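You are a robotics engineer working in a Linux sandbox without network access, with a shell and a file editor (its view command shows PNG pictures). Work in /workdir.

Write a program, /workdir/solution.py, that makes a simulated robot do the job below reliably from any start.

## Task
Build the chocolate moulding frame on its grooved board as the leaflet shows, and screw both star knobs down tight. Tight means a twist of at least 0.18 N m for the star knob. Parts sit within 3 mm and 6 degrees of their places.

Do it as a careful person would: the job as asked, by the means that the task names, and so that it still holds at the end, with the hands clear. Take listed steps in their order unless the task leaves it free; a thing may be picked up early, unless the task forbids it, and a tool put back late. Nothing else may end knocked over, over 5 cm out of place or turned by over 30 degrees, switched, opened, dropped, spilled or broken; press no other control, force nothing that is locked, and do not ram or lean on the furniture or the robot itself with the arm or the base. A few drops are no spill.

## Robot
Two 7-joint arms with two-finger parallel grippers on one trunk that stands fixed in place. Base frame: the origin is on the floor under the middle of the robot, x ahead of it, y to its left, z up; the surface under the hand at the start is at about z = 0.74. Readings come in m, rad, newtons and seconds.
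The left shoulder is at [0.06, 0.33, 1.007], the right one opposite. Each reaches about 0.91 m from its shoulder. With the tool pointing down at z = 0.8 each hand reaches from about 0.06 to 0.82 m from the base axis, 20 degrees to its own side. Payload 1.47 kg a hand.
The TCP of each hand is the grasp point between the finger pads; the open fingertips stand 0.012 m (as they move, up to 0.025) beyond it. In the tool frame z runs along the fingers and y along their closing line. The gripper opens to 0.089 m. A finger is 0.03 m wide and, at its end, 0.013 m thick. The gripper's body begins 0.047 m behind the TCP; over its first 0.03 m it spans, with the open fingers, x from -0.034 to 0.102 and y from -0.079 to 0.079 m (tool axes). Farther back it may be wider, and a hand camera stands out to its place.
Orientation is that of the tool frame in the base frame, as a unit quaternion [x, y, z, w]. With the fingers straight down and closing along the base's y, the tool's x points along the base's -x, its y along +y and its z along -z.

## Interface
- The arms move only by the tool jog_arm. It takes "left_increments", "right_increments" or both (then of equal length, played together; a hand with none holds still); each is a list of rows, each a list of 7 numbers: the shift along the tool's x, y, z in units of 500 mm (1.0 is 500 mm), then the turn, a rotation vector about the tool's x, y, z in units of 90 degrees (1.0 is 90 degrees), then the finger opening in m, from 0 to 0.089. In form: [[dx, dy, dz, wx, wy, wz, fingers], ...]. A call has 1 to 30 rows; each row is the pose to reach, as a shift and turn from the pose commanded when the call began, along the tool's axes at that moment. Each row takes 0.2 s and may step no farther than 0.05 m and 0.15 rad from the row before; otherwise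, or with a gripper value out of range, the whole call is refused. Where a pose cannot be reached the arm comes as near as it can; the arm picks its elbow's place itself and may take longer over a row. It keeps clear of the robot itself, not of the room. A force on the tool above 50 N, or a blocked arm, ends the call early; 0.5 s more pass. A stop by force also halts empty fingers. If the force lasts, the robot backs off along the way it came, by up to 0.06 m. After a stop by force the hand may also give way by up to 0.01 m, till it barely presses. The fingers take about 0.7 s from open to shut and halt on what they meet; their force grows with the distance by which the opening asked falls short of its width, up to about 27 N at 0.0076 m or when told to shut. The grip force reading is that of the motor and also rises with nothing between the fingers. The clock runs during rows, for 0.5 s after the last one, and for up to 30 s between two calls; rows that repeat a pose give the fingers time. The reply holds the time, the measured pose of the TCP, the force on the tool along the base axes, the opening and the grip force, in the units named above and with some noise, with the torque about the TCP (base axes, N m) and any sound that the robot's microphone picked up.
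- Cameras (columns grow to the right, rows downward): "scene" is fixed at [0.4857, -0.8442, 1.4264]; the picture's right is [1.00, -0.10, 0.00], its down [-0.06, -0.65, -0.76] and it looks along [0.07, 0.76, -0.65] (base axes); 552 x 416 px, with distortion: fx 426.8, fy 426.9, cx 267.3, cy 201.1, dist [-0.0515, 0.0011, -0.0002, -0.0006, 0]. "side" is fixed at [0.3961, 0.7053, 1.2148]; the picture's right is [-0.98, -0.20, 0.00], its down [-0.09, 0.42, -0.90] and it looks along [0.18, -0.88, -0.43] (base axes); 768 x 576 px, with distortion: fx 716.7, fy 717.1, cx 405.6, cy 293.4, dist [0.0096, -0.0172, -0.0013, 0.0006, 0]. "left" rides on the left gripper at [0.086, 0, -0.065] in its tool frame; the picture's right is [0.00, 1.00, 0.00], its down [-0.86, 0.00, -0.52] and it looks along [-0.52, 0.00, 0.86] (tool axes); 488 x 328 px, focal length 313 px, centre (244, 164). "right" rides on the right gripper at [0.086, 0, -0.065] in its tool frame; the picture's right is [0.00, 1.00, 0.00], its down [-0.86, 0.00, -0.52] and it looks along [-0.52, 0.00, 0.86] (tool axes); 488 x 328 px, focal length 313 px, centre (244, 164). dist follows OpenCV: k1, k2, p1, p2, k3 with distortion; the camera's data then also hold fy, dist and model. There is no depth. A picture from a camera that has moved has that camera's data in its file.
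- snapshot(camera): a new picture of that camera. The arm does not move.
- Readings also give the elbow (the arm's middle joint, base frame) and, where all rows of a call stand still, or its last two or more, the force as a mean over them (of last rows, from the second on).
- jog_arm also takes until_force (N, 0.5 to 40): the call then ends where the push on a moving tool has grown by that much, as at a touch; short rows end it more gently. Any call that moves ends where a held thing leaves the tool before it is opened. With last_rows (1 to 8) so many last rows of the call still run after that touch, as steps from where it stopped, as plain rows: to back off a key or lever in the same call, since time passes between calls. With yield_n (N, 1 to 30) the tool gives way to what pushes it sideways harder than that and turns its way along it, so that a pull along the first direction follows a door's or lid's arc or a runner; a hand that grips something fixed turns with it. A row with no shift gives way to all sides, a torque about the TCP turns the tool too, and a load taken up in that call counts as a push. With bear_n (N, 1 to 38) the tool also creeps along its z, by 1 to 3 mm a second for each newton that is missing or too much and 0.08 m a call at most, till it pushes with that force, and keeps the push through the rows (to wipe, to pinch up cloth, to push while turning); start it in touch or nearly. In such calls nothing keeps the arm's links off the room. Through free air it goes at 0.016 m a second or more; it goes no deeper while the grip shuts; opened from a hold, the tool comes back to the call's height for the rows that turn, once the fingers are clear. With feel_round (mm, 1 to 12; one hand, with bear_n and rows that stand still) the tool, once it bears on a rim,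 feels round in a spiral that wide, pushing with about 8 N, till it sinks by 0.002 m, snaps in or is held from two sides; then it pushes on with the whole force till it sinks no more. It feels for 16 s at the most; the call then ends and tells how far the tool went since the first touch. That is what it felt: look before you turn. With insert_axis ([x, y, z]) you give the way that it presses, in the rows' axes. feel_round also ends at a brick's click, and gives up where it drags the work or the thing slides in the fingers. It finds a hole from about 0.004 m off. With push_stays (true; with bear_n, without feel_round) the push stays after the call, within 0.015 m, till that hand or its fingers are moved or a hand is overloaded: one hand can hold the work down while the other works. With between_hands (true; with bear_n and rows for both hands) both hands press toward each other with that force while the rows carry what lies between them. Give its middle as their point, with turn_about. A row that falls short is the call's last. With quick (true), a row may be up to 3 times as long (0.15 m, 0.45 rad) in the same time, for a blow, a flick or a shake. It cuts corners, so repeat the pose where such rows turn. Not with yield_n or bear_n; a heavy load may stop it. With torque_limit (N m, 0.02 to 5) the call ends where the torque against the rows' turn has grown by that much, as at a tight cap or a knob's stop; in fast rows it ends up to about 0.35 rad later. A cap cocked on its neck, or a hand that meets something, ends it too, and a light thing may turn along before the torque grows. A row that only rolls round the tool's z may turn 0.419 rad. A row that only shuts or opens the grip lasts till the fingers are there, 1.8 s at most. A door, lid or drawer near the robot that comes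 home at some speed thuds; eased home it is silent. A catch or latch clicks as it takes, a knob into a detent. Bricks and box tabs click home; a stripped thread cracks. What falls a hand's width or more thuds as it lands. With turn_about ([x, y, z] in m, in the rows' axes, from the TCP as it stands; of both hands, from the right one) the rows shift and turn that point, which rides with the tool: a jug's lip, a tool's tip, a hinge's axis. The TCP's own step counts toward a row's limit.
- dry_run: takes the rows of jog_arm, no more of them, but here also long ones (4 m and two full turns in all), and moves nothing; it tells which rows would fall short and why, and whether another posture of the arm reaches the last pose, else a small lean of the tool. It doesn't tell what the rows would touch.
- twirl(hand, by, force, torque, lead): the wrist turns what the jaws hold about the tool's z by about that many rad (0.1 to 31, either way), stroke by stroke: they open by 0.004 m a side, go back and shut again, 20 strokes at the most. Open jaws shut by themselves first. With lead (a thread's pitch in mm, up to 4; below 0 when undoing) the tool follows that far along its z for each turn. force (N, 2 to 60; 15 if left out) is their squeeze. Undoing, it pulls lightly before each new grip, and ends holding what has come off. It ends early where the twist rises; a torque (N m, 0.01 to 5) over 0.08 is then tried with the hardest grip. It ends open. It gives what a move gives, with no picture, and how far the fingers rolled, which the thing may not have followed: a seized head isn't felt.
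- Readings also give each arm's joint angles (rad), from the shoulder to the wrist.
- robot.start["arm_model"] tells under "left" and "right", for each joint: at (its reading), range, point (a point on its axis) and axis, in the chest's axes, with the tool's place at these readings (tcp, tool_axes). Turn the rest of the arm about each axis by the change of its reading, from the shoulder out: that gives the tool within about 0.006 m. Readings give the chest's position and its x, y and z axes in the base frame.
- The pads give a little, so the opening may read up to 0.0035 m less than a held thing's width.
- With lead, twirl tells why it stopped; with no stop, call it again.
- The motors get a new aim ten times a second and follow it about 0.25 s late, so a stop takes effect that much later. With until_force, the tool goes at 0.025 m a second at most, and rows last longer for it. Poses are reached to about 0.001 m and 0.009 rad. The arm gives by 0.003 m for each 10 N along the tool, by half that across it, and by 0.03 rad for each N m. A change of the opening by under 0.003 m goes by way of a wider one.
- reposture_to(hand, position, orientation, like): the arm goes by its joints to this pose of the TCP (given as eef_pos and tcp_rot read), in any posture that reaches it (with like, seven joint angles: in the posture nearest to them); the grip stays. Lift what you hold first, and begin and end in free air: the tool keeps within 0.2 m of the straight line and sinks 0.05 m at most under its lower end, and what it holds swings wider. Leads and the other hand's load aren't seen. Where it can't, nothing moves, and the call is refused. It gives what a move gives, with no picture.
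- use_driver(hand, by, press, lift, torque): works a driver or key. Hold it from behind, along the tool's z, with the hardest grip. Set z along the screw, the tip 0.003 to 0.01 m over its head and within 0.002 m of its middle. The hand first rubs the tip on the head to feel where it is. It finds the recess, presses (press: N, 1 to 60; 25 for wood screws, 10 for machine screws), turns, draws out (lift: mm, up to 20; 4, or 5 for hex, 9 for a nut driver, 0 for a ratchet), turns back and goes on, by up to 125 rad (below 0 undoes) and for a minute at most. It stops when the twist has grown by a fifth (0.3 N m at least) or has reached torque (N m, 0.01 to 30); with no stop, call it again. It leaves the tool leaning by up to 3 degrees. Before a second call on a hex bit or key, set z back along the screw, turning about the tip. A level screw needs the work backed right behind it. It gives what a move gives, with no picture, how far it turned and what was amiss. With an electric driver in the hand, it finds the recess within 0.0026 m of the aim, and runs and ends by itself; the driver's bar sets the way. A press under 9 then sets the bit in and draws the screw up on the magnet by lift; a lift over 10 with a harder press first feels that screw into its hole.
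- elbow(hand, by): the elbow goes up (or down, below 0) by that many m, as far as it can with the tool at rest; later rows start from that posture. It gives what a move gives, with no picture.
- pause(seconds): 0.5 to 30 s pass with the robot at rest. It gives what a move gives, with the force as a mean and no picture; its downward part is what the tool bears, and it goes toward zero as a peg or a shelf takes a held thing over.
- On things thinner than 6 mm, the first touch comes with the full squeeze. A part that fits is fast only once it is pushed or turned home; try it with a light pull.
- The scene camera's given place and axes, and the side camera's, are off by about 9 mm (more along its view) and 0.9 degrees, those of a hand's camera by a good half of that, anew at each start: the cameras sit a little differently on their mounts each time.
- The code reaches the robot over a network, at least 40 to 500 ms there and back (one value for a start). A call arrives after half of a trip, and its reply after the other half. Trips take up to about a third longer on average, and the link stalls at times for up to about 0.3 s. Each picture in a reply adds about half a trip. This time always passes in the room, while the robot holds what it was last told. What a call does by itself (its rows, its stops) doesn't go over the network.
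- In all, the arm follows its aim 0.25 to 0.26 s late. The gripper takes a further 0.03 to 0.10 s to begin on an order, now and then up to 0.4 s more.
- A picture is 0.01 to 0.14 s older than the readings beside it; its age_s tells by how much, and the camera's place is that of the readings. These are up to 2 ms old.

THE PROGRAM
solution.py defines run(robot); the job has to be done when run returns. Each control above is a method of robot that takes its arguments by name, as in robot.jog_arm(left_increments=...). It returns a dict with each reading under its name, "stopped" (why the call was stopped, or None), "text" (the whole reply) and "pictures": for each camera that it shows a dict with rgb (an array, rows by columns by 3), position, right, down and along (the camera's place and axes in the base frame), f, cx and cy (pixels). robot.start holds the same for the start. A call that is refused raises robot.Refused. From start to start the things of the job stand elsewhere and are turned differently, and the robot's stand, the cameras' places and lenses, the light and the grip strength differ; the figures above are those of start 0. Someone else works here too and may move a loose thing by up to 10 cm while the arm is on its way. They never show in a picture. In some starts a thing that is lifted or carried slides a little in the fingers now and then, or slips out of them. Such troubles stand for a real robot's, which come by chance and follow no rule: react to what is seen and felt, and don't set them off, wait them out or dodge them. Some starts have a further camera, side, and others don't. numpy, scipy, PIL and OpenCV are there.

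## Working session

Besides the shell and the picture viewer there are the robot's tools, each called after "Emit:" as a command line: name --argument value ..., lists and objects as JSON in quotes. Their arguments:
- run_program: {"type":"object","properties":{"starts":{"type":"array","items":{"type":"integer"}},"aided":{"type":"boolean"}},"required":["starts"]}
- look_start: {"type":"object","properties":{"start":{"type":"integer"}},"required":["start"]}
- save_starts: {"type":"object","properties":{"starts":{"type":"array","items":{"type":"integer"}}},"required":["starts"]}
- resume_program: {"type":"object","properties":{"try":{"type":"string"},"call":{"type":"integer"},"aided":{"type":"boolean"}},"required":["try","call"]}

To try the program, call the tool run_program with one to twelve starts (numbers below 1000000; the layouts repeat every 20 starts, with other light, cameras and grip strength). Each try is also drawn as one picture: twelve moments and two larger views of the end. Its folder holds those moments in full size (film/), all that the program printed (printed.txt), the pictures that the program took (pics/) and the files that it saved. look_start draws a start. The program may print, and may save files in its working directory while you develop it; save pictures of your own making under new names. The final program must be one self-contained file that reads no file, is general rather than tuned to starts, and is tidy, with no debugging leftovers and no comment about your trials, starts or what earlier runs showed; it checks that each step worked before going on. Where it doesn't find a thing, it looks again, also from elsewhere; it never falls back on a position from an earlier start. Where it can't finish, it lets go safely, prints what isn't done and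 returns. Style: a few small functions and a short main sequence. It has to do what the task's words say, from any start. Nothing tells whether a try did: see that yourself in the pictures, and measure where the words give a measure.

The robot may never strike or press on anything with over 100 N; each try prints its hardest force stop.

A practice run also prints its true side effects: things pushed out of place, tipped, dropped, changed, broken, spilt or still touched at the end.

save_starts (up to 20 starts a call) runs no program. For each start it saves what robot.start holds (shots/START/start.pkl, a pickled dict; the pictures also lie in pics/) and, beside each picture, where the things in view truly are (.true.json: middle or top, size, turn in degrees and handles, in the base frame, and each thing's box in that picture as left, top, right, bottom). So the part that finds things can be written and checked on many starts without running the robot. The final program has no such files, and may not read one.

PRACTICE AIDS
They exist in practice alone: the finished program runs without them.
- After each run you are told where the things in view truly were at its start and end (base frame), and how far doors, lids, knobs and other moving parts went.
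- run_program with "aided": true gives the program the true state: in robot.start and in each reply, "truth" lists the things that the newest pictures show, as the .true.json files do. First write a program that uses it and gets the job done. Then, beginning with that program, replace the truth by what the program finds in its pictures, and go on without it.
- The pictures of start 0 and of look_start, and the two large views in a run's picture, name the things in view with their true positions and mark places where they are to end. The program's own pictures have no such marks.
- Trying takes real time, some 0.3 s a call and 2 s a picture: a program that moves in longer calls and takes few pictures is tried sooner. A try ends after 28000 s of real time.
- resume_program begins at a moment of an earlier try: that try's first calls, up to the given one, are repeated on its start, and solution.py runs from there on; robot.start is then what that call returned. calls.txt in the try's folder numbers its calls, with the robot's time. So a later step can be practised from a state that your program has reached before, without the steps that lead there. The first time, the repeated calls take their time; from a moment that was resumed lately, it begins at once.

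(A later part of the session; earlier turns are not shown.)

```bash
cd /workdir; mkdir -p dev; cat > dev/lay.py <<'E'
import json,glob,pickle
for s in range(20):
    th={}
    for f in glob.glob(f'shots/{s}/pics/*.true.json'):
        for t in json.load(open(f))['things']:
            th[(t['name'],tuple(t['centre']))]=t
    d=pickle.load(open(f'shots/{s}/start.pkl','rb'))
    print('== start',s,list(d['pictures']),d['left_eef_pos'],d['right_eef_pos'],d['chest position'],d['chest axes'][0], {k:(p['rgb'].shape,p['f']) for k,p in d['pictures'].items()})
    for k,t in sorted(th.items()):
        print('   ',t['name'],t['centre'],t['size'],t['yaw'],t['tilt'],t['foot_top_z'],{a:b for a,b in t.items() if a not in('name','centre','size','yaw','tilt','foot_top_z','box')} or '')
E
python3 dev/lay.py
```

```text
== start 0 ['scene', 'right', 'left', 'side'] [0.4619, 0.0266, 1.0909] [0.3785, -0.2657, 1.0657] [-0.0001, -0.0001, 1.0072] [1.0, 0.0004, 0.0] {'scene': ((416, 552, 3), 426.8), 'right': ((328, 488, 3), 312.8), 'left': ((328, 488, 3), 312.8), 'side': ((576, 768, 3), 716.7)}
    clamp bar [0.516, -0.341, 0.75] [0.024, 0.172, 0.02] -89.0 0 [0.74, 0.76] 
    clamp bar [0.518, -0.391, 0.75] [0.024, 0.172, 0.02] -92.0 0 [0.74, 0.76] 
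    cross slat [0.53, 0.164, 0.762] [0.176, 0.008, 0.03] -6.0 0 [0.747, 0.777] 
    cross slat [0.538, 0.243, 0.762] [0.176, 0.008, 0.03] -6.0 0 [0.747, 0.777] 
    cross slat [0.725, 0.15, 0.755] [0.176, 0.008, 0.03] -84.0 0 [0.74, 0.77] 
    cross slat holder [0.53, 0.164, 0.748] [0.19, 0.126, 0.016] -96.0 0 [0.74, 0.756] 
    dividing rail [0.759, -0.165, 0.76] [0.246, 0.008, 0.026] -96.0 0 [0.747, 0.773] 
    end slat [0.525, 0.124, 0.762] [0.176, 0.014, 0.03] -6.0 0 [0.747, 0.777] 
    end slat [0.534, 0.203, 0.762] [0.176, 0.014, 0.03] -6.0 0 [0.747, 0.777] 
    grooved board [0.543, -0.149, 0.778] [0.316, 0.2, 0.076] -93.0 0 [0.74, 0.816] 
    side rail [0.717, -0.16, 0.76] [0.292, 0.014, 0.026] -96.0 0 [0.747, 0.773] 
    side rail [0.801, -0.169, 0.76] [0.292, 0.014, 0.026] -96.0 0 [0.747, 0.773] 
    star knob [0.517, -0.466, 0.752] [0.036, 0.031, 0.024] 148.0 0 [0.74, 0.764] 
    star knob [0.637, -0.372, 0.752] [0.036, 0.031, 0.024] -86.0 0 [0.74, 0.764] 
== start 1 ['scene', 'right', 'left', 'side'] [0.3883, 0.0497, 1.0953] [0.4607, -0.3829, 1.0714] [0.0001, 0.0, 1.007] [1.0, 0.0, 0.0] {'scene': ((416, 552, 3), 452.3), 'right': ((328, 488, 3), 312.8), 'left': ((328, 488, 3), 312.8), 'side': ((576, 768, 3), 781.4)}
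    clamp bar [0.503, -0.518, 0.75] [0.024, 0.172, 0.02] -81.0 0 [0.74, 0.76] 
    clamp bar [0.57, -0.424, 0.75] [0.024, 0.172, 0.02] -88.0 0 [0.74, 0.76] 
    cross slat [0.553, 0.023, 0.762] [0.176, 0.008, 0.03] -2.0 0 [0.747, 0.777] 
    cross slat [0.555, 0.103, 0.762] [0.176, 0.008, 0.03] -2.0 0 [0.747, 0.777] 
    cross slat [0.557, 0.183, 0.762] [0.176, 0.008, 0.03] -2.0 0 [0.747, 0.777] 
    cross slat holder [0.555, 0.103, 0.748] [0.19, 0.126, 0.016] -92.0 0 [0.74, 0.756] 
    dividing rail [0.724, -0.185, 0.76] [0.246, 0.008, 0.026] -90.0 0 [0.747, 0.773] 
    end slat [0.575, 0.225, 0.755] [0.176, 0.014, 0.03] 180.0 0 [0.74, 0.77] 
    end slat [0.68, 0.105, 0.755] [0.176, 0.014, 0.03] 91.0 0 [0.74, 0.77] 
    grinding disc [0.497, -0.625, 0.754] [0.09, 0.09, 0.027] -90.0 0 [0.74, 0.767] 
    grooved board [0.543, -0.17, 0.778] [0.316, 0.2, 0.076] -89.0 0 [0.74, 0.816] 
    side rail [0.682, -0.185, 0.76] [0.292, 0.014, 0.026] -90.0 0 [0.747, 0.773] 
    side rail [0.803, -0.217, 0.747] [0.292, 0.014, 0.026] 89.0 90 [0.74, 0.754] 
    splash hood [0.647, -0.625, 0.768] [0.034, 0.138, 0.056] -90.0 0 [0.74, 0.796] 
    star knob [0.435, -0.414, 0.752] [0.036, 0.031, 0.024] -71.0 0 [0.74, 0.764] 
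    star knob [0.762, -0.413, 0.752] [0.036, 0.031, 0.024] -15.0 0 [0.74, 0.764] 
== start 2 ['scene', 'right', 'left', 'side'] [0.3868, 0.0615, 1.0595] [0.47, -0.3963, 1.0275] [0.0, 0.0001, 1.0071] [1.0, 0.0, 0.0] {'scene': ((416, 552, 3), 453.5), 'right': ((328, 488, 3), 312.8), 'left': ((328, 488, 3), 312.8), 'side': ((576, 768, 3), 761.6)}
    clamp bar [0.464, -0.448, 0.75] [0.024, 0.172, 0.02] -59.0 0 [0.74, 0.76] 
    clamp bar [0.466, -0.32, 0.75] [0.024, 0.172, 0.02] -91.0 0 [0.74, 0.76] 
    cross slat [0.472, 0.09, 0.762] [0.176, 0.008, 0.03] -12.0 0 [0.747, 0.777] 
    cross slat [0.489, 0.168, 0.762] [0.176, 0.008, 0.03] -12.0 0 [0.747, 0.777] 
    cross slat [0.505, 0.247, 0.762] [0.176, 0.008, 0.03] -12.0 0 [0.747, 0.777] 
    cross slat holder [0.489, 0.168, 0.748] [0.19, 0.126, 0.016] -102.0 0 [0.74, 0.756] 
    dividing rail [0.687, -0.133, 0.76] [0.246, 0.008, 0.026] -92.0 0 [0.747, 0.773] 
    end slat [0.48, 0.129, 0.762] [0.176, 0.014, 0.03] -12.0 0 [0.747, 0.777] 
    end slat [0.704, 0.158, 0.755] [0.176, 0.014, 0.03] 62.0 0 [0.74, 0.77] 
    grinding disc [0.447, -0.575, 0.754] [0.09, 0.09, 0.027] -90.0 0 [0.74, 0.767] 
    grooved board [0.474, -0.123, 0.778] [0.316, 0.2, 0.076] -96.0 0 [0.74, 0.816] 
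    side rail [0.645, -0.131, 0.76] [0.292, 0.014, 0.026] -92.0 0 [0.747, 0.773] 
    side rail [0.729, -0.134, 0.76] [0.292, 0.014, 0.026] -92.0 0 [0.747, 0.773] 
    splash hood [0.597, -0.575, 0.768] [0.034, 0.138, 0.056] -90.0 0 [0.74, 0.796] 
    star knob [0.631, -0.398, 0.752] [0.036, 0.031, 0.024] 92.0 0 [0.74, 0.764] 
    star knob [0.673, -0.337, 0.752] [0.036, 0.031, 0.024] -62.0 0 [0.74, 0.764] 
== start 3 ['scene', 'right', 'left', 'side'] [0.3684, 0.1326, 1.0839] [0.4136, -0.2074, 1.0849] [0.0001, -0.0, 1.007] [1.0, 0.0004, 0.0] {'scene': ((416, 552, 3), 426.4), 'right': ((328, 488, 3), 312.8), 'left': ((328, 488, 3), 312.8), 'side': ((576, 768, 3), 768.4)}
    clamp bar [0.469, -0.242, 0.75] [0.024, 0.172, 0.02] -90.0 0 [0.74, 0.76] 
    clamp bar [0.511, -0.296, 0.75] [0.024, 0.172, 0.02] -91.0 0 [0.74, 0.76] 
    cross slat [0.498, 0.315, 0.762] [0.176, 0.008, 0.03] 5.0 0 [0.747, 0.777] 
    cross slat [0.513, 0.156, 0.762] [0.176, 0.008, 0.03] 5.0 0 [0.747, 0.777] 
    cross slat [0.711, 0.25, 0.755] [0.176, 0.008, 0.03] -78.0 0 [0.74, 0.77] 
    cross slat holder [0.505, 0.236, 0.748] [0.19, 0.126, 0.016] -85.0 0 [0.74, 0.756] 
    dividing rail [0.714, -0.211, 0.755] [0.246, 0.008, 0.026] 90.0 1 [0.74, 0.77] 
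    end slat [0.501, 0.275, 0.762] [0.176, 0.014, 0.03] 5.0 0 [0.747, 0.777] 
    end slat [0.509, 0.196, 0.762] [0.176, 0.014, 0.03] 5.0 0 [0.747, 0.777] 
    grinding disc [0.447, -0.475, 0.754] [0.09, 0.09, 0.027] -90.0 0 [0.74, 0.767] 
    grooved board [0.497, -0.054, 0.778] [0.316, 0.2, 0.076] -91.0 0 [0.74, 0.816] 
    side rail [0.648, -0.028, 0.76] [0.292, 0.014, 0.026] -85.0 0 [0.747, 0.773] 
    side rail [0.732, -0.02, 0.76] [0.292, 0.014, 0.026] -85.0 0 [0.747, 0.773] 
    star knob [0.458, -0.351, 0.752] [0.036, 0.031, 0.024] 50.0 0 [0.74, 0.764] 
    star knob [0.632, -0.368, 0.752] [0.036, 0.031, 0.024] -21.0 0 [0.74, 0.764] 
== start 4 ['scene', 'right', 'left', 'side'] [0.4433, 0.1328, 1.0424] [0.407, -0.2207, 1.0953] [-0.0, 0.0001, 1.0069] [1.0, 0.0004, 0.0] {'scene': ((416, 552, 3), 510.2), 'right': ((328, 488, 3), 312.8), 'left': ((328, 488, 3), 312.8), 'side': ((576, 768, 3), 808.8)}
    clamp bar [0.321, -0.242, 0.75] [0.024, 0.172, 0.02] -89.0 0 [0.74, 0.76] 
    clamp bar [0.326, -0.339, 0.75] [0.024, 0.172, 0.02] -81.0 0 [0.74, 0.76] 
    cross slat [0.375, 0.184, 0.762] [0.176, 0.008, 0.03] -5.0 0 [0.747, 0.777] 
    cross slat [0.382, 0.264, 0.762] [0.176, 0.008, 0.03] -5.0 0 [0.747, 0.777] 
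    cross slat [0.389, 0.343, 0.762] [0.176, 0.008, 0.03] -5.0 0 [0.747, 0.777] 
    cross slat holder [0.382, 0.264, 0.748] [0.19, 0.126, 0.016] -95.0 0 [0.74, 0.756] 
    dividing rail [0.599, -0.009, 0.753] [0.246, 0.008, 0.026] -91.0 0 [0.74, 0.766] 
    end slat [0.385, 0.304, 0.762] [0.176, 0.014, 0.03] -5.0 0 [0.747, 0.777] 
    end slat [0.559, 0.222, 0.755] [0.176, 0.014, 0.03] 98.0 0 [0.74, 0.77] 
    grooved board [0.334, -0.043, 0.778] [0.316, 0.2, 0.076] -89.0 0 [0.74, 0.816] 
    leaflet [0.75, 0.051, 0.873] [0.42, 0.193, 0.265] -96.0 0 [0.74, 1.005] 
    long rail holder [0.524, -0.035, 0.748] [0.116, 0.178, 0.016] 0.0 0 [0.74, 0.756] 
    side rail [0.482, -0.035, 0.76] [0.292, 0.014, 0.026] -90.0 0 [0.747, 0.773] 
    side rail [0.566, -0.035, 0.76] [0.292, 0.014, 0.026] -90.0 0 [0.747, 0.773] 
    star knob [0.473, -0.266, 0.752] [0.036, 0.031, 0.024] -61.0 0 [0.74, 0.764] 
    star knob [0.65, -0.295, 0.752] [0.036, 0.031, 0.024] 78.0 0 [0.74, 0.764] 
== start 5 ['scene', 'right', 'left', 'side'] [0.4348, 0.159, 1.0242] [0.4808, -0.3296, 1.0343] [0.0, -0.0, 1.007] [1.0, 0.0004, 0.0] {'scene': ((416, 552, 3), 442.3), 'right': ((328, 488, 3), 312.8), 'left': ((328, 488, 3), 312.8), 'side': ((576, 768, 3), 749.9)}
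    clamp bar [0.56, -0.396, 0.75] [0.024, 0.172, 0.02] -55.0 0 [0.74, 0.76] 
    clamp bar [0.582, -0.291, 0.75] [0.024, 0.172, 0.02] -90.0 0 [0.74, 0.76] 
    cross slat [0.58, 0.207, 0.762] [0.176, 0.008, 0.03] 0.0 0 [0.747, 0.777] 
    cross slat [0.58, 0.287, 0.762] [0.176, 0.008, 0.03] 0.0 0 [0.747, 0.777] 
    cross slat [0.581, 0.127, 0.762] [0.176, 0.008, 0.03] 0.0 0 [0.747, 0.777] 
    cross slat holder [0.58, 0.207, 0.748] [0.19, 0.126, 0.016] -90.0 0 [0.74, 0.756] 
    dividing rail [0.782, -0.091, 0.76] [0.246, 0.008, 0.026] -87.0 0 [0.747, 0.773] 
    end slat [0.58, 0.247, 0.762] [0.176, 0.014, 0.03] 0.0 0 [0.747, 0.777] 
    end slat [0.76, 0.185, 0.755] [0.176, 0.014, 0.03] -99.0 0 [0.74, 0.77] 
    grinding disc [0.547, -0.525, 0.754] [0.09, 0.09, 0.027] -90.0 0 [0.74, 0.767] 
    grooved board [0.585, -0.091, 0.778] [0.316, 0.2, 0.076] -94.0 0 [0.74, 0.816] 
    side rail [0.74, -0.093, 0.76] [0.292, 0.014, 0.026] -87.0 0 [0.747, 0.773] 
    side rail [0.854, 0.059, 0.753] [0.292, 0.014, 0.026] -80.0 0 [0.74, 0.766] 
    splash hood [0.697, -0.525, 0.768] [0.034, 0.138, 0.056] -90.0 0 [0.74, 0.796] 
    star knob [0.748, -0.387, 0.752] [0.036, 0.031, 0.024] -82.0 0 [0.74, 0.764] 
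    star knob [0.782, -0.285, 0.752] [0.036, 0.031, 0.024] 98.0 0 [0.74, 0.764] 
== start 6 ['scene', 'right', 'left', 'side'] [0.4509, 0.1042, 1.0355] [0.4695, -0.3603, 1.0041] [0.0, -0.0, 1.007] [1.0, 0.0004, 0.0] {'scene': ((416, 552, 3), 397.9), 'right': ((328, 488, 3), 312.8), 'left': ((328, 488, 3), 312.8), 'side': ((576, 768, 3), 808.8)}
    clamp bar [0.471, -0.325, 0.75] [0.024, 0.172, 0.02] -92.0 0 [0.74, 0.76] 
    clamp bar [0.483, -0.425, 0.75] [0.024, 0.172, 0.02] 105.0 0 [0.74, 0.76] 
    cross slat [0.461, 0.301, 0.762] [0.176, 0.008, 0.03] 7.0 0 [0.747, 0.777] 
    cross slat [0.471, 0.221, 0.762] [0.176, 0.008, 0.03] 7.0 0 [0.747, 0.777] 
    cross slat [0.481, 0.142, 0.762] [0.176, 0.008, 0.03] 7.0 0 [0.747, 0.777] 
    cross slat holder [0.471, 0.221, 0.748] [0.19, 0.126, 0.016] -83.0 0 [0.74, 0.756] 
    dividing rail [0.667, -0.131, 0.76] [0.246, 0.008, 0.026] -87.0 0 [0.747, 0.773] 
    end slat [0.476, 0.182, 0.762] [0.176, 0.014, 0.03] 7.0 0 [0.747, 0.777] 
    end slat [0.679, 0.149, 0.755] [0.176, 0.014, 0.03] 45.0 0 [0.74, 0.77] 
    grinding disc [0.447, -0.525, 0.754] [0.09, 0.09, 0.027] -90.0 0 [0.74, 0.767] 
    grooved board [0.48, -0.1, 0.778] [0.316, 0.2, 0.076] -87.0 0 [0.74, 0.816] 
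    side rail [0.625, -0.133, 0.76] [0.292, 0.014, 0.026] -87.0 0 [0.747, 0.773] 
    side rail [0.709, -0.128, 0.76] [0.292, 0.014, 0.026] -87.0 0 [0.747, 0.773] 
    splash hood [0.597, -0.525, 0.768] [0.034, 0.138, 0.056] -90.0 0 [0.74, 0.796] 
    star knob [0.625, -0.347, 0.752] [0.036, 0.031, 0.024] -135.0 0 [0.74, 0.764] 
    star knob [0.697, -0.336, 0.752] [0.036, 0.031, 0.024] 134.0 0 [0.74, 0.764] 
== start 7 ['scene', 'right', 'left', 'side'] [0.6006, 0.2352, 0.9872] [0.4205, -0.1933, 1.0753] [0.0001, 0.0, 1.007] [1.0, 0.0004, 0.0] {'scene': ((416, 552, 3), 441.2), 'right': ((328, 488, 3), 312.8), 'left': ((328, 488, 3), 312.8), 'side': ((576, 768, 3), 793.3)}
    clamp bar [0.436, -0.319, 0.75] [0.024, 0.172, 0.02] 110.0 0 [0.74, 0.76] 
    clamp bar [0.573, -0.169, 0.75] [0.024, 0.172, 0.02] -91.0 0 [0.74, 0.76] 
    cross slat [0.451, 0.39, 0.762] [0.176, 0.008, 0.03] 2.0 0 [0.747, 0.777] 
    cross slat [0.456, 0.23, 0.762] [0.176, 0.008, 0.03] 2.0 0 [0.747, 0.777] 
    cross slat [0.697, 0.318, 0.755] [0.176, 0.008, 0.03] -44.0 0 [0.74, 0.77] 
    cross slat holder [0.453, 0.31, 0.748] [0.19, 0.126, 0.016] -88.0 0 [0.74, 0.756] 
    dividing rail [0.681, 0.016, 0.76] [0.246, 0.008, 0.026] -85.0 0 [0.747, 0.773] 
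    end slat [0.452, 0.35, 0.762] [0.176, 0.014, 0.03] 2.0 0 [0.747, 0.777] 
    end slat [0.454, 0.27, 0.762] [0.176, 0.014, 0.03] 2.0 0 [0.747, 0.777] 
    grooved board [0.466, 0.035, 0.778] [0.316, 0.2, 0.076] -91.0 0 [0.74, 0.816] 
    leaflet [0.897, 0.037, 0.873] [0.42, 0.193, 0.265] -86.0 0 [0.74, 1.005] 
    long rail holder [0.681, 0.016, 0.748] [0.116, 0.178, 0.016] 5.0 0 [0.74, 0.756] 
    side rail [0.639, 0.013, 0.76] [0.292, 0.014, 0.026] -85.0 0 [0.747, 0.773] 
    side rail [0.723, 0.019, 0.76] [0.292, 0.014, 0.026] -85.0 0 [0.747, 0.773] 
    star knob [0.556, -0.263, 0.752] [0.036, 0.031, 0.024] -89.0 0 [0.74, 0.764] 
    star knob [0.775, -0.266, 0.752] [0.036, 0.031, 0.024] -49.0 0 [0.74, 0.764] 
== start 8 ['scene', 'right', 'left', 'side'] [0.4262, 0.1805, 1.014] [0.4269, -0.1793, 1.041] [-0.0001, -0.0001, 1.007] [1.0, 0.0004, 0.0] {'scene': ((416, 552, 3), 477.7), 'right': ((328, 488, 3), 312.8), 'left': ((328, 488, 3), 312.8), 'side': ((576, 768, 3), 764.6)}
    clamp bar [0.3, -0.247, 0.75] [0.024, 0.172, 0.02] 18.0 0 [0.74, 0.76] 
    clamp bar [0.475, -0.293, 0.75] [0.024, 0.172, 0.02] -18.0 0 [0.74, 0.76] 
    cross slat [0.417, 0.386, 0.762] [0.176, 0.008, 0.03] 5.0 0 [0.747, 0.777] 
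    cross slat [0.424, 0.306, 0.762] [0.176, 0.008, 0.03] 5.0 0 [0.747, 0.777] 
    cross slat [0.43, 0.226, 0.762] [0.176, 0.008, 0.03] 5.0 0 [0.747, 0.777] 
    cross slat holder [0.424, 0.306, 0.748] [0.19, 0.126, 0.016] -85.0 0 [0.74, 0.756] 
    dividing rail [0.563, 0.019, 0.76] [0.246, 0.008, 0.026] -101.0 0 [0.747, 0.773] 
    end slat [0.421, 0.346, 0.762] [0.176, 0.014, 0.03] 5.0 0 [0.747, 0.777] 
    end slat [0.427, 0.266, 0.762] [0.176, 0.014, 0.03] 5.0 0 [0.747, 0.777] 
    grooved board [0.367, 0.028, 0.778] [0.316, 0.2, 0.076] -90.0 0 [0.74, 0.816] 
    long rail holder [0.563, 0.019, 0.748] [0.116, 0.178, 0.016] -11.0 0 [0.74, 0.756] 
    side rail [0.522, 0.026, 0.76] [0.292, 0.014, 0.026] -101.0 0 [0.747, 0.773] 
    side rail [0.605, 0.011, 0.76] [0.292, 0.014, 0.026] -101.0 0 [0.747, 0.773] 
    splash hood [0.497, -0.425, 0.768] [0.034, 0.138, 0.056] -90.0 0 [0.74, 0.796] 
    star knob [0.54, -0.17, 0.752] [0.036, 0.031, 0.024] -16.0 0 [0.74, 0.764] 
    star knob [0.635, -0.22, 0.752] [0.036, 0.031, 0.024] 22.0 0 [0.74, 0.764] 
== start 9 ['scene', 'right', 'left', 'side'] [0.3788, 0.0995, 1.0873] [0.4058, -0.2229, 1.0879] [0.0001, -0.0001, 1.0068] [1.0, 0.0004, 0.0] {'scene': ((416, 552, 3), 452.0), 'right': ((328, 488, 3), 312.8), 'left': ((328, 488, 3), 312.8), 'side': ((576, 768, 3), 808.8)}
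    clamp bar [0.507, -0.248, 0.75] [0.024, 0.172, 0.02] -87.0 0 [0.74, 0.76] 
    clamp bar [0.544, -0.302, 0.75] [0.024, 0.172, 0.02] -87.0 0 [0.74, 0.76] 
    cross slat [0.517, 0.355, 0.762] [0.176, 0.008, 0.03] 2.0 0 [0.747, 0.777] 
    cross slat [0.519, 0.275, 0.762] [0.176, 0.008, 0.03] 2.0 0 [0.747, 0.777] 
    cross slat [0.691, 0.237, 0.755] [0.176, 0.008, 0.03] -91.0 0 [0.74, 0.77] 
    cross slat holder [0.519, 0.275, 0.748] [0.19, 0.126, 0.016] -88.0 0 [0.74, 0.756] 
    dividing rail [0.711, -0.073, 0.76] [0.246, 0.008, 0.026] -90.0 0 [0.747, 0.773] 
    end slat [0.518, 0.315, 0.762] [0.176, 0.014, 0.03] 2.0 0 [0.747, 0.777] 
    end slat [0.52, 0.235, 0.762] [0.176, 0.014, 0.03] 2.0 0 [0.747, 0.777] 
    grinding disc [0.497, -0.475, 0.754] [0.09, 0.09, 0.027] -90.0 0 [0.74, 0.767] 
    grooved board [0.521, -0.027, 0.778] [0.316, 0.2, 0.076] -87.0 0 [0.74, 0.816] 
< truncated lines 163-170 >
...7] 
    cross slat [0.527, 0.298, 0.762] [0.176, 0.008, 0.03] -1.0 0 [0.747, 0.777] 
    cross slat [0.742, 0.267, 0.755] [0.176, 0.008, 0.03] 126.0 0 [0.74, 0.77] 
    cross slat holder [0.527, 0.298, 0.748] [0.19, 0.126, 0.016] -91.0 0 [0.74, 0.756] 
    dividing rail [0.745, 0.022, 0.76] [0.246, 0.008, 0.026] -90.0 0 [0.747, 0.773] 
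    end slat [0.527, 0.258, 0.762] [0.176, 0.014, 0.03] -1.0 0 [0.747, 0.777] 
    end slat [0.552, 0.428, 0.755] [0.176, 0.014, 0.03] -5.0 0 [0.74, 0.77] 
    grinding disc [0.497, -0.425, 0.754] [0.09, 0.09, 0.027] -90.0 0 [0.74, 0.767] 
    grooved board [0.518, 0.009, 0.778] [0.316, 0.2, 0.076] -93.0 0 [0.74, 0.816] 
    side rail [0.703, 0.022, 0.76] [0.292, 0.014, 0.026] -90.0 0 [0.747, 0.773] 
    side rail [0.787, 0.022, 0.76] [0.292, 0.014, 0.026] -90.0 0 [0.747, 0.773] 
    splash hood [0.647, -0.425, 0.768] [0.034, 0.138, 0.056] -90.0 0 [0.74, 0.796] 
    star knob [0.673, -0.171, 0.752] [0.036, 0.031, 0.024] 61.0 0 [0.74, 0.764] 
    star knob [0.712, -0.32, 0.752] [0.036, 0.031, 0.024] 49.0 0 [0.74, 0.764] 
== start 11 ['scene', 'right', 'left', 'side'] [0.4567, 0.075, 1.0405] [0.3825, -0.2608, 1.0954] [-0.0, -0.0, 1.0068] [1.0, 0.0004, 0.0] {'scene': ((416, 552, 3), 389.1), 'right': ((328, 488, 3), 312.8), 'left': ((328, 488, 3), 312.8), 'side': ((576, 768, 3), 808.8)}
    clamp bar [0.571, -0.316, 0.75] [0.024, 0.172, 0.02] -87.0 0 [0.74, 0.76] 
    clamp bar [0.599, -0.263, 0.75] [0.024, 0.172, 0.02] -91.0 0 [0.74, 0.76] 
    cross slat [0.449, 0.301, 0.762] [0.176, 0.008, 0.03] 4.0 0 [0.747, 0.777] 
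    cross slat [0.456, 0.222, 0.762] [0.176, 0.008, 0.03] 4.0 0 [0.747, 0.777] 
    cross slat [0.462, 0.142, 0.762] [0.176, 0.008, 0.03] 4.0 0 [0.747, 0.777] 
    cross slat holder [0.456, 0.222, 0.748] [0.19, 0.126, 0.016] -86.0 0 [0.74, 0.756] 
    dividing rail [0.672, -0.039, 0.76] [0.246, 0.008, 0.026] -90.0 0 [0.747, 0.773] 
    end slat [0.459, 0.182, 0.762] [0.176, 0.014, 0.03] 4.0 0 [0.747, 0.777] 
    end slat [0.576, 0.215, 0.755] [0.176, 0.014, 0.03] 93.0 0 [0.74, 0.77] 
    grinding disc [0.447, -0.525, 0.754] [0.09, 0.09, 0.027] -90.0 0 [0.74, 0.767] 
    grooved board [0.487, -0.072, 0.778] [0.316, 0.2, 0.076] -93.0 0 [0.74, 0.816] 
    long rail holder [0.672, -0.039, 0.748] [0.116, 0.178, 0.016] 0.0 0 [0.74, 0.756] 
    side rail [0.714, -0.039, 0.76] [0.292, 0.014, 0.026] -90.0 0 [0.747, 0.773] 
    side rail [0.762, -0.068, 0.753] [0.292, 0.014, 0.026] 91.0 0 [0.74, 0.766] 
    star knob [0.548, -0.465, 0.752] [0.036, 0.031, 0.024] 21.0 0 [0.74, 0.764] 
    star knob [0.722, -0.349, 0.752] [0.036, 0.031, 0.024] 70.0 0 [0.74, 0.764] 
== start 12 ['scene', 'right', 'left', 'side'] [0.3877, 0.0538, 1.0938] [0.4568, -0.3235, 1.0336] [-0.0001, -0.0001, 1.007] [1.0, 0.0004, 0.0] {'scene': ((416, 552, 3), 447.9), 'right': ((328, 488, 3), 312.8), 'left': ((328, 488, 3), 312.8), 'side': ((576, 768, 3), 808.8)}
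    clamp bar [0.544, -0.33, 0.75] [0.024, 0.172, 0.02] -88.0 0 [0.74, 0.76] 
    clamp bar [0.747, -0.358, 0.75] [0.024, 0.172, 0.02] -100.0 0 [0.74, 0.76] 
    cross slat [0.539, 0.278, 0.762] [0.176, 0.008, 0.03] 4.0 0 [0.747, 0.777] 
    cross slat [0.545, 0.198, 0.762] [0.176, 0.008, 0.03] 4.0 0 [0.747, 0.777] 
    cross slat [0.694, 0.213, 0.755] [0.176, 0.008, 0.03] -72.0 0 [0.74, 0.77] 
    cross slat holder [0.545, 0.198, 0.748] [0.19, 0.126, 0.016] -86.0 0 [0.74, 0.756] 
    dividing rail [0.719, -0.103, 0.76] [0.246, 0.008, 0.026] -91.0 0 [0.747, 0.773] 
    end slat [0.542, 0.238, 0.762] [0.176, 0.014, 0.03] 4.0 0 [0.747, 0.777] 
    end slat [0.547, 0.158, 0.762] [0.176, 0.014, 0.03] 4.0 0 [0.747, 0.777] 
    grinding disc [0.497, -0.525, 0.754] [0.09, 0.09, 0.027] -90.0 0 [0.74, 0.767] 
    grooved board [0.537, -0.08, 0.778] [0.316, 0.2, 0.076] -91.0 0 [0.74, 0.816] 
    side rail [0.677, -0.102, 0.76] [0.292, 0.014, 0.026] -91.0 0 [0.747, 0.773] 
    side rail [0.819, -0.124, 0.753] [0.292, 0.014, 0.026] 83.0 0 [0.74, 0.766] 
    splash hood [0.647, -0.525, 0.768] [0.034, 0.138, 0.056] -90.0 0 [0.74, 0.796] 
    star knob [0.452, -0.278, 0.752] [0.036, 0.031, 0.024] 172.0 0 [0.74, 0.764] 
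    star knob [0.525, -0.282, 0.752] [0.036, 0.031, 0.024] -172.0 0 [0.74, 0.764] 
== start 13 ['scene', 'right', 'left', 'side'] [0.3865, 0.0625, 1.0915] [0.3618, -0.2887, 1.0935] [0.0001, -0.0001, 1.007] [1.0, 0.0004, 0.0] {'scene': ((416, 552, 3), 456.0), 'right': ((328, 488, 3), 312.8), 'left': ((328, 488, 3), 312.8), 'side': ((576, 768, 3), 788.9)}
    clamp bar [0.453, -0.339, 0.75] [0.024, 0.172, 0.02] -93.0 0 [0.74, 0.76] 
    clamp bar [0.576, -0.339, 0.75] [0.024, 0.172, 0.02] -4.0 0 [0.74, 0.76] 
    cross slat [0.487, 0.136, 0.762] [0.176, 0.008, 0.03] -1.0 0 [0.747, 0.777] 
    cross slat [0.646, 0.193, 0.755] [0.176, 0.008, 0.03] 81.0 0 [0.74, 0.77] 
    cross slat [0.766, 0.142, 0.755] [0.176, 0.008, 0.03] 92.0 0 [0.74, 0.77] 
    cross slat holder [0.489, 0.216, 0.748] [0.19, 0.126, 0.016] -91.0 0 [0.74, 0.756] 
    dividing rail [0.707, -0.11, 0.76] [0.246, 0.008, 0.026] -97.0 0 [0.747, 0.773] 
    end slat [0.488, 0.176, 0.762] [0.176, 0.014, 0.03] -1.0 0 [0.747, 0.777] 
    end slat [0.49, 0.255, 0.762] [0.176, 0.014, 0.03] -1.0 0 [0.747, 0.777] 
    grinding disc [0.447, -0.525, 0.754] [0.09, 0.09, 0.027] -90.0 0 [0.74, 0.767] 
    grooved board [0.494, -0.072, 0.778] [0.316, 0.2, 0.076] -88.0 0 [0.74, 0.816] 
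    side rail [0.665, -0.104, 0.76] [0.292, 0.014, 0.026] -97.0 0 [0.747, 0.773] 
    side rail [0.748, -0.115, 0.76] [0.292, 0.014, 0.026] -97.0 0 [0.747, 0.773] 
    star knob [0.66, -0.292, 0.752] [0.036, 0.031, 0.024] 169.0 0 [0.74, 0.764] 
    star knob [0.754, -0.302, 0.752] [0.036, 0.031, 0.024] -5.0 0 [0.74, 0.764] 
== start 14 ['scene', 'right', 'left', 'side'] [0.4443, 0.1298, 1.0551] [0.4495, -0.2139, 1.0845] [0.0001, 0.0002, 1.0071] [1.0, 0.0004, 0.0] {'scene': ((416, 552, 3), 454.7), 'right': ((328, 488, 3), 312.8), 'left': ((328, 488, 3), 312.8), 'side': ((576, 768, 3), 691.0)}
    clamp bar [0.401, -0.326, 0.75] [0.024, 0.172, 0.02] -29.0 0 [0.74, 0.76] 
    clamp bar [0.628, -0.269, 0.75] [0.024, 0.172, 0.02] -96.0 0 [0.74, 0.76] 
    cross slat [0.488, 0.341, 0.762] [0.176, 0.008, 0.03] 18.0 0 [0.747, 0.777] 
    cross slat [0.663, 0.199, 0.755] [0.176, 0.008, 0.03] 105.0 0 [0.74, 0.77] 
    cross slat [0.715, 0.231, 0.755] [0.176, 0.008, 0.03] -92.0 0 [0.74, 0.77] 
    cross slat holder [0.513, 0.264, 0.748] [0.19, 0.126, 0.016] -72.0 0 [0.74, 0.756] 
    dividing rail [0.674, -0.057, 0.76] [0.246, 0.008, 0.026] -89.0 0 [0.747, 0.773] 
    end slat [0.501, 0.303, 0.762] [0.176, 0.014, 0.03] 18.0 0 [0.747, 0.777] 
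    end slat [0.526, 0.226, 0.762] [0.176, 0.014, 0.03] 18.0 0 [0.747, 0.777] 
    grinding disc [0.447, -0.475, 0.754] [0.09, 0.09, 0.027] -90.0 0 [0.74, 0.767] 
    grooved board [0.486, -0.027, 0.778] [0.316, 0.2, 0.076] -95.0 0 [0.74, 0.816] 
    long rail holder [0.674, -0.057, 0.748] [0.116, 0.178, 0.016] 1.0 0 [0.74, 0.756] 
    side rail [0.632, -0.058, 0.76] [0.292, 0.014, 0.026] -89.0 0 [0.747, 0.773] 
    side rail [0.716, -0.056, 0.76] [0.292, 0.014, 0.026] -89.0 0 [0.747, 0.773] 
    star knob [0.527, -0.338, 0.752] [0.036, 0.031, 0.024] -134.0 0 [0.74, 0.764] 
    star knob [0.595, -0.407, 0.752] [0.036, 0.031, 0.024] -79.0 0 [0.74, 0.764] 
== start 15 ['scene', 'right', 'left', 'side'] [0.4446, 0.1274, 0.9956] [0.3891, -0.2506, 1.0743] [-0.0, -0.0, 1.0071] [1.0, 0.0004, 0.0] {'scene': ((416, 552, 3), 442.5), 'right': ((328, 488, 3), 312.8), 'left': ((328, 488, 3), 312.8), 'side': ((576, 768, 3), 808.8)}
    clamp bar [0.471, -0.222, 0.75] [0.024, 0.172, 0.02] -92.0 0 [0.74, 0.76] 
    clamp bar [0.674, -0.277, 0.75] [0.024, 0.172, 0.02] -95.0 0 [0.74, 0.76] 
    cross slat [0.493, 0.276, 0.762] [0.176, 0.008, 0.03] 5.0 0 [0.747, 0.777] 
    cross slat [0.674, 0.273, 0.755] [0.176, 0.008, 0.03] -91.0 0 [0.74, 0.77] 
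    cross slat [0.688, 0.144, 0.755] [0.176, 0.008, 0.03] 11.0 0 [0.74, 0.77] 
    cross slat holder [0.493, 0.276, 0.748] [0.19, 0.126, 0.016] -85.0 0 [0.74, 0.756] 
    dividing rail [0.674, -0.035, 0.76] [0.246, 0.008, 0.026] -90.0 0 [0.747, 0.773] 
    end slat [0.49, 0.316, 0.762] [0.176, 0.014, 0.03] 5.0 0 [0.747, 0.777] 
    end slat [0.497, 0.236, 0.762] [0.176, 0.014, 0.03] 5.0 0 [0.747, 0.777] 
    grinding disc [0.447, -0.475, 0.754] [0.09, 0.09, 0.027] -90.0 0 [0.74, 0.767] 
    grooved board [0.47, -0.02, 0.778] [0.316, 0.2, 0.076] -92.0 0 [0.74, 0.816] 
    long rail holder [0.674, -0.035, 0.748] [0.116, 0.178, 0.016] 0.0 0 [0.74, 0.756] 
    side rail [0.629, -0.093, 0.76] [0.292, 0.014, 0.026] 99.0 1 [0.744, 0.776] 
    side rail [0.716, -0.035, 0.76] [0.292, 0.014, 0.026] -90.0 0 [0.747, 0.773] 
    star knob [0.485, -0.333, 0.752] [0.036, 0.031, 0.024] -122.0 0 [0.74, 0.764] 
    star knob [0.765, -0.209, 0.752] [0.036, 0.031, 0.024] -101.0 0 [0.74, 0.764] 
== start 16 ['scene', 'right', 'left', 'side'] [0.4576, 0.069, 1.0044] [0.3661, -0.2833, 1.0908] [0.0001, -0.0, 1.0072] [1.0, 0.0004, 0.0] {'scene': ((416, 552, 3), 503.4), 'right': ((328, 488, 3), 312.8), 'left': ((328, 488, 3), 312.8), 'side': ((576, 768, 3), 808.8)}
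    clamp bar [0.561, -0.339, 0.75] [0.024, 0.172, 0.02] -109.0 0 [0.74, 0.76] 
    clamp bar [0.648, -0.433, 0.75] [0.024, 0.172, 0.02] 78.0 0 [0.74, 0.76] 
    cross slat [0.482, 0.243, 0.762] [0.176, 0.008, 0.03] 7.0 0 [0.747, 0.777] 
    cross slat [0.491, 0.164, 0.762] [0.176, 0.008, 0.03] 7.0 0 [0.747, 0.777] 
    cross slat [0.639, 0.112, 0.755] [0.176, 0.008, 0.03] 75.0 0 [0.74, 0.77] 
    cross slat holder [0.491, 0.164, 0.748] [0.19, 0.126, 0.016] -83.0 0 [0.74, 0.756] 
    dividing rail [0.661, -0.133, 0.76] [0.246, 0.008, 0.026] -86.0 0 [0.747, 0.773] 
    end slat [0.486, 0.203, 0.762] [0.176, 0.014, 0.03] 7.0 0 [0.747, 0.777] 
    end slat [0.496, 0.124, 0.762] [0.176, 0.014, 0.03] 7.0 0 [0.747, 0.777] 
    grooved board [0.461, -0.119, 0.778] [0.316, 0.2, 0.076] -90.0 0 [0.74, 0.816] 
    long rail holder [0.661, -0.133, 0.748] [0.116, 0.178, 0.016] 4.0 0 [0.74, 0.756] 
    side rail [0.703, -0.13, 0.76] [0.292, 0.014, 0.026] -86.0 0 [0.747, 0.773] 
    side rail [0.767, -0.131, 0.753] [0.292, 0.014, 0.026] -84.0 0 [0.74, 0.766] 
    star knob [0.406, -0.422, 0.752] [0.036, 0.031, 0.024] 66.0 0 [0.74, 0.764] 
    star knob [0.732, -0.338, 0.752] [0.036, 0.031, 0.024] -126.0 0 [0.74, 0.764] 
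== start 17 ['scene', 'right', 'left', 'side'] [0.4625, 0.0144, 1.0575] [0.4431, -0.324, 1.0038] [0.0002, 0.0, 1.007] [1.0, 0.0004, 0.0] {'scene': ((416, 552, 3), 424.8), 'right': ((328, 488, 3), 312.8), 'left': ((328, 488, 3), 312.8), 'side': ((576, 768, 3), 808.8)}
    clamp bar [0.612, -0.433, 0.75] [0.024, 0.172, 0.02] 98.0 0 [0.74, 0.76] 
    clamp bar [0.799, -0.516, 0.75] [0.024, 0.172, 0.02] 95.0 0 [0.74, 0.76] 
    cross slat [0.646, 0.046, 0.762] [0.176, 0.008, 0.03] -5.0 0 [0.747, 0.777] 
    cross slat [0.653, 0.126, 0.762] [0.176, 0.008, 0.03] -5.0 0 [0.747, 0.777] 
    cross slat [0.66, 0.206, 0.762] [0.176, 0.008, 0.03] -5.0 0 [0.747, 0.777] 
    cross slat holder [0.653, 0.126, 0.748] [0.19, 0.126, 0.016] -95.0 0 [0.74, 0.756] 
    dividing rail [0.79, -0.157, 0.76] [0.246, 0.008, 0.026] -89.0 0 [0.747, 0.773] 
    end slat [0.65, 0.086, 0.762] [0.176, 0.014, 0.03] -5.0 0 [0.747, 0.777] 
    end slat [0.657, 0.166, 0.762] [0.176, 0.014, 0.03] -5.0 0 [0.747, 0.777] 
    grinding disc [0.547, -0.625, 0.754] [0.09, 0.09, 0.027] -90.0 0 [0.74, 0.767] 
    grooved board [0.564, -0.168, 0.778] [0.316, 0.2, 0.076] -90.0 0 [0.74, 0.816] 
    side rail [0.748, -0.158, 0.76] [0.292, 0.014, 0.026] -89.0 0 [0.747, 0.773] 
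    side rail [0.832, -0.156, 0.76] [0.292, 0.014, 0.026] -89.0 0 [0.747, 0.773] 
    star knob [0.553, -0.541, 0.752] [0.036, 0.031, 0.024] -167.0 0 [0.74, 0.764] 
    star knob [0.708, -0.345, 0.752] [0.036, 0.031, 0.024] 60.0 0 [0.74, 0.764] 
== start 18 ['scene', 'right', 'left', 'side'] [0.5471, 0.0244, 0.9906] [0.4432, -0.4058, 1.0707] [0.0001, -0.0001, 1.007] [1.0, 0.0, 0.0] {'scene': ((416, 552, 3), 483.1), 'right': ((328, 488, 3), 312.8), 'left': ((328, 488, 3), 312.8), 'side': ((576, 768, 3), 776.2)}
    clamp bar [0.493, -0.331, 0.75] [0.024, 0.172, 0.02] -85.0 0 [0.74, 0.76] 
    clamp bar [0.595, -0.455, 0.75] [0.024, 0.172, 0.02] 163.0 0 [0.74, 0.76] 
    cross slat [0.486, 0.097, 0.762] [0.176, 0.008, 0.03] -5.0 0 [0.747, 0.777] 
    cross slat [0.499, 0.257, 0.762] [0.176, 0.008, 0.03] -5.0 0 [0.747, 0.777] 
    cross slat [0.644, 0.15, 0.755] [0.176, 0.008, 0.03] 113.0 0 [0.74, 0.77] 
    cross slat holder [0.492, 0.177, 0.748] [0.19, 0.126, 0.016] -95.0 0 [0.74, 0.756] 
    dividing rail [0.683, -0.1, 0.76] [0.246, 0.008, 0.026] -82.0 0 [0.747, 0.773] 
    end slat [0.489, 0.137, 0.762] [0.176, 0.014, 0.03] -5.0 0 [0.747, 0.777] 
    end slat [0.496, 0.217, 0.762] [0.176, 0.014, 0.03] -5.0 0 [0.747, 0.777] 
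    grinding disc [0.447, -0.575, 0.754] [0.09, 0.09, 0.027] -90.0 0 [0.74, 0.767] 
    grooved board [0.485, -0.129, 0.778] [0.316, 0.2, 0.076] -85.0 0 [0.74, 0.816] 
    long rail holder [0.683, -0.1, 0.748] [0.116, 0.178, 0.016] 8.0 0 [0.74, 0.756] 
    side rail [0.641, -0.106, 0.76] [0.292, 0.014, 0.026] -82.0 0 [0.747, 0.773] 
    side rail [0.724, -0.094, 0.76] [0.292, 0.014, 0.026] -82.0 0 [0.747, 0.773] 
    star knob [0.469, -0.43, 0.752] [0.036, 0.031, 0.024] -5.0 0 [0.74, 0.764] 
    star knob [0.677, -0.433, 0.752] [0.036, 0.031, 0.024] -36.0 0 [0.74, 0.764] 
== start 19 ['scene', 'right', 'left', 'side'] [0.4624, -0.0165, 1.0817] [0.4023, -0.3511, 1.0349] [-0.0001, 0.0, 1.0069] [1.0, 0.0004, 0.0] {'scene': ((416, 552, 3), 447.4), 'right': ((328, 488, 3), 312.8), 'left': ((328, 488, 3), 312.8), 'side': ((576, 768, 3), 808.8)}
    clamp bar [0.573, -0.41, 0.75] [0.024, 0.172, 0.02] -92.0 0 [0.74, 0.76] 
    clamp bar [0.586, -0.466, 0.75] [0.024, 0.172, 0.02] -93.0 0 [0.74, 0.76] 
    cross slat [0.513, 0.02, 0.762] [0.176, 0.008, 0.03] -5.0 0 [0.747, 0.777] 
    cross slat [0.52, 0.1, 0.762] [0.176, 0.008, 0.03] -5.0 0 [0.747, 0.777] 
    cross slat [0.741, 0.074, 0.755] [0.176, 0.008, 0.03] -72.0 0 [0.74, 0.77] 
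    cross slat holder [0.52, 0.1, 0.748] [0.19, 0.126, 0.016] -95.0 0 [0.74, 0.756] 
    dividing rail [0.8, -0.017, 0.753] [0.246, 0.008, 0.026] -90.0 0 [0.74, 0.766] 
    end slat [0.516, 0.06, 0.762] [0.176, 0.014, 0.03] -5.0 0 [0.747, 0.777] 
    end slat [0.523, 0.139, 0.762] [0.176, 0.014, 0.03] -5.0 0 [0.747, 0.777] 
    grinding disc [0.497, -0.625, 0.754] [0.09, 0.09, 0.027] -90.0 0 [0.74, 0.767] 
    grooved board [0.539, -0.192, 0.778] [0.316, 0.2, 0.076] -89.0 0 [0.74, 0.816] 
    side rail [0.682, -0.185, 0.76] [0.292, 0.014, 0.026] -90.0 0 [0.747, 0.773] 
    side rail [0.766, -0.185, 0.76] [0.292, 0.014, 0.026] -90.0 0 [0.747, 0.773] 
    star knob [0.546, -0.528, 0.752] [0.036, 0.031, 0.024] -16.0 0 [0.74, 0.764] 
    star knob [0.752, -0.436, 0.752] [0.036, 0.031, 0.024] -95.0 0 [0.74, 0.764] 
```

```bash
cd /workdir; cat > dev/mont.py <<'E'
import cv2,numpy as np,sys
def mont(files,out,cols,w=None):
    ims=[cv2.imread(f) for f in files]
    ims=[i for i in ims if i is not None]
    H=max(i.shape[0] for i in ims);W=max(i.shape[1] for i in ims)
    rows=(len(ims)+cols-1)//cols
    M=np.zeros((rows*H,cols*W,3),np.uint8)
    for k,i in enumerate(ims):
        M[k//cols*H:k//cols*H+i.shape[0],k%cols*W:k%cols*W+i.shape[1]]=i
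    if w: M=cv2.resize(M,None,fx=w,fy=w,interpolation=cv2.INTER_CUBIC if w>1 else cv2.INTER_AREA)
    cv2.imwrite(out,M)
if __name__=='__main__':
    mont(sys.argv[4:],sys.argv[1],int(sys.argv[2]),float(sys.argv[3]))
E
python3 dev/mont.py pics/m1.png 3 1 shots/{1,2,3,4,5,6,7,8,9}/pics/000_scene.png;python3 dev/mont.py pics/m2.png 3 1 shots/{10,11,12,13,14,15,16,17,18,19}/pics/000_scene.png
```

```text
(no output)
```

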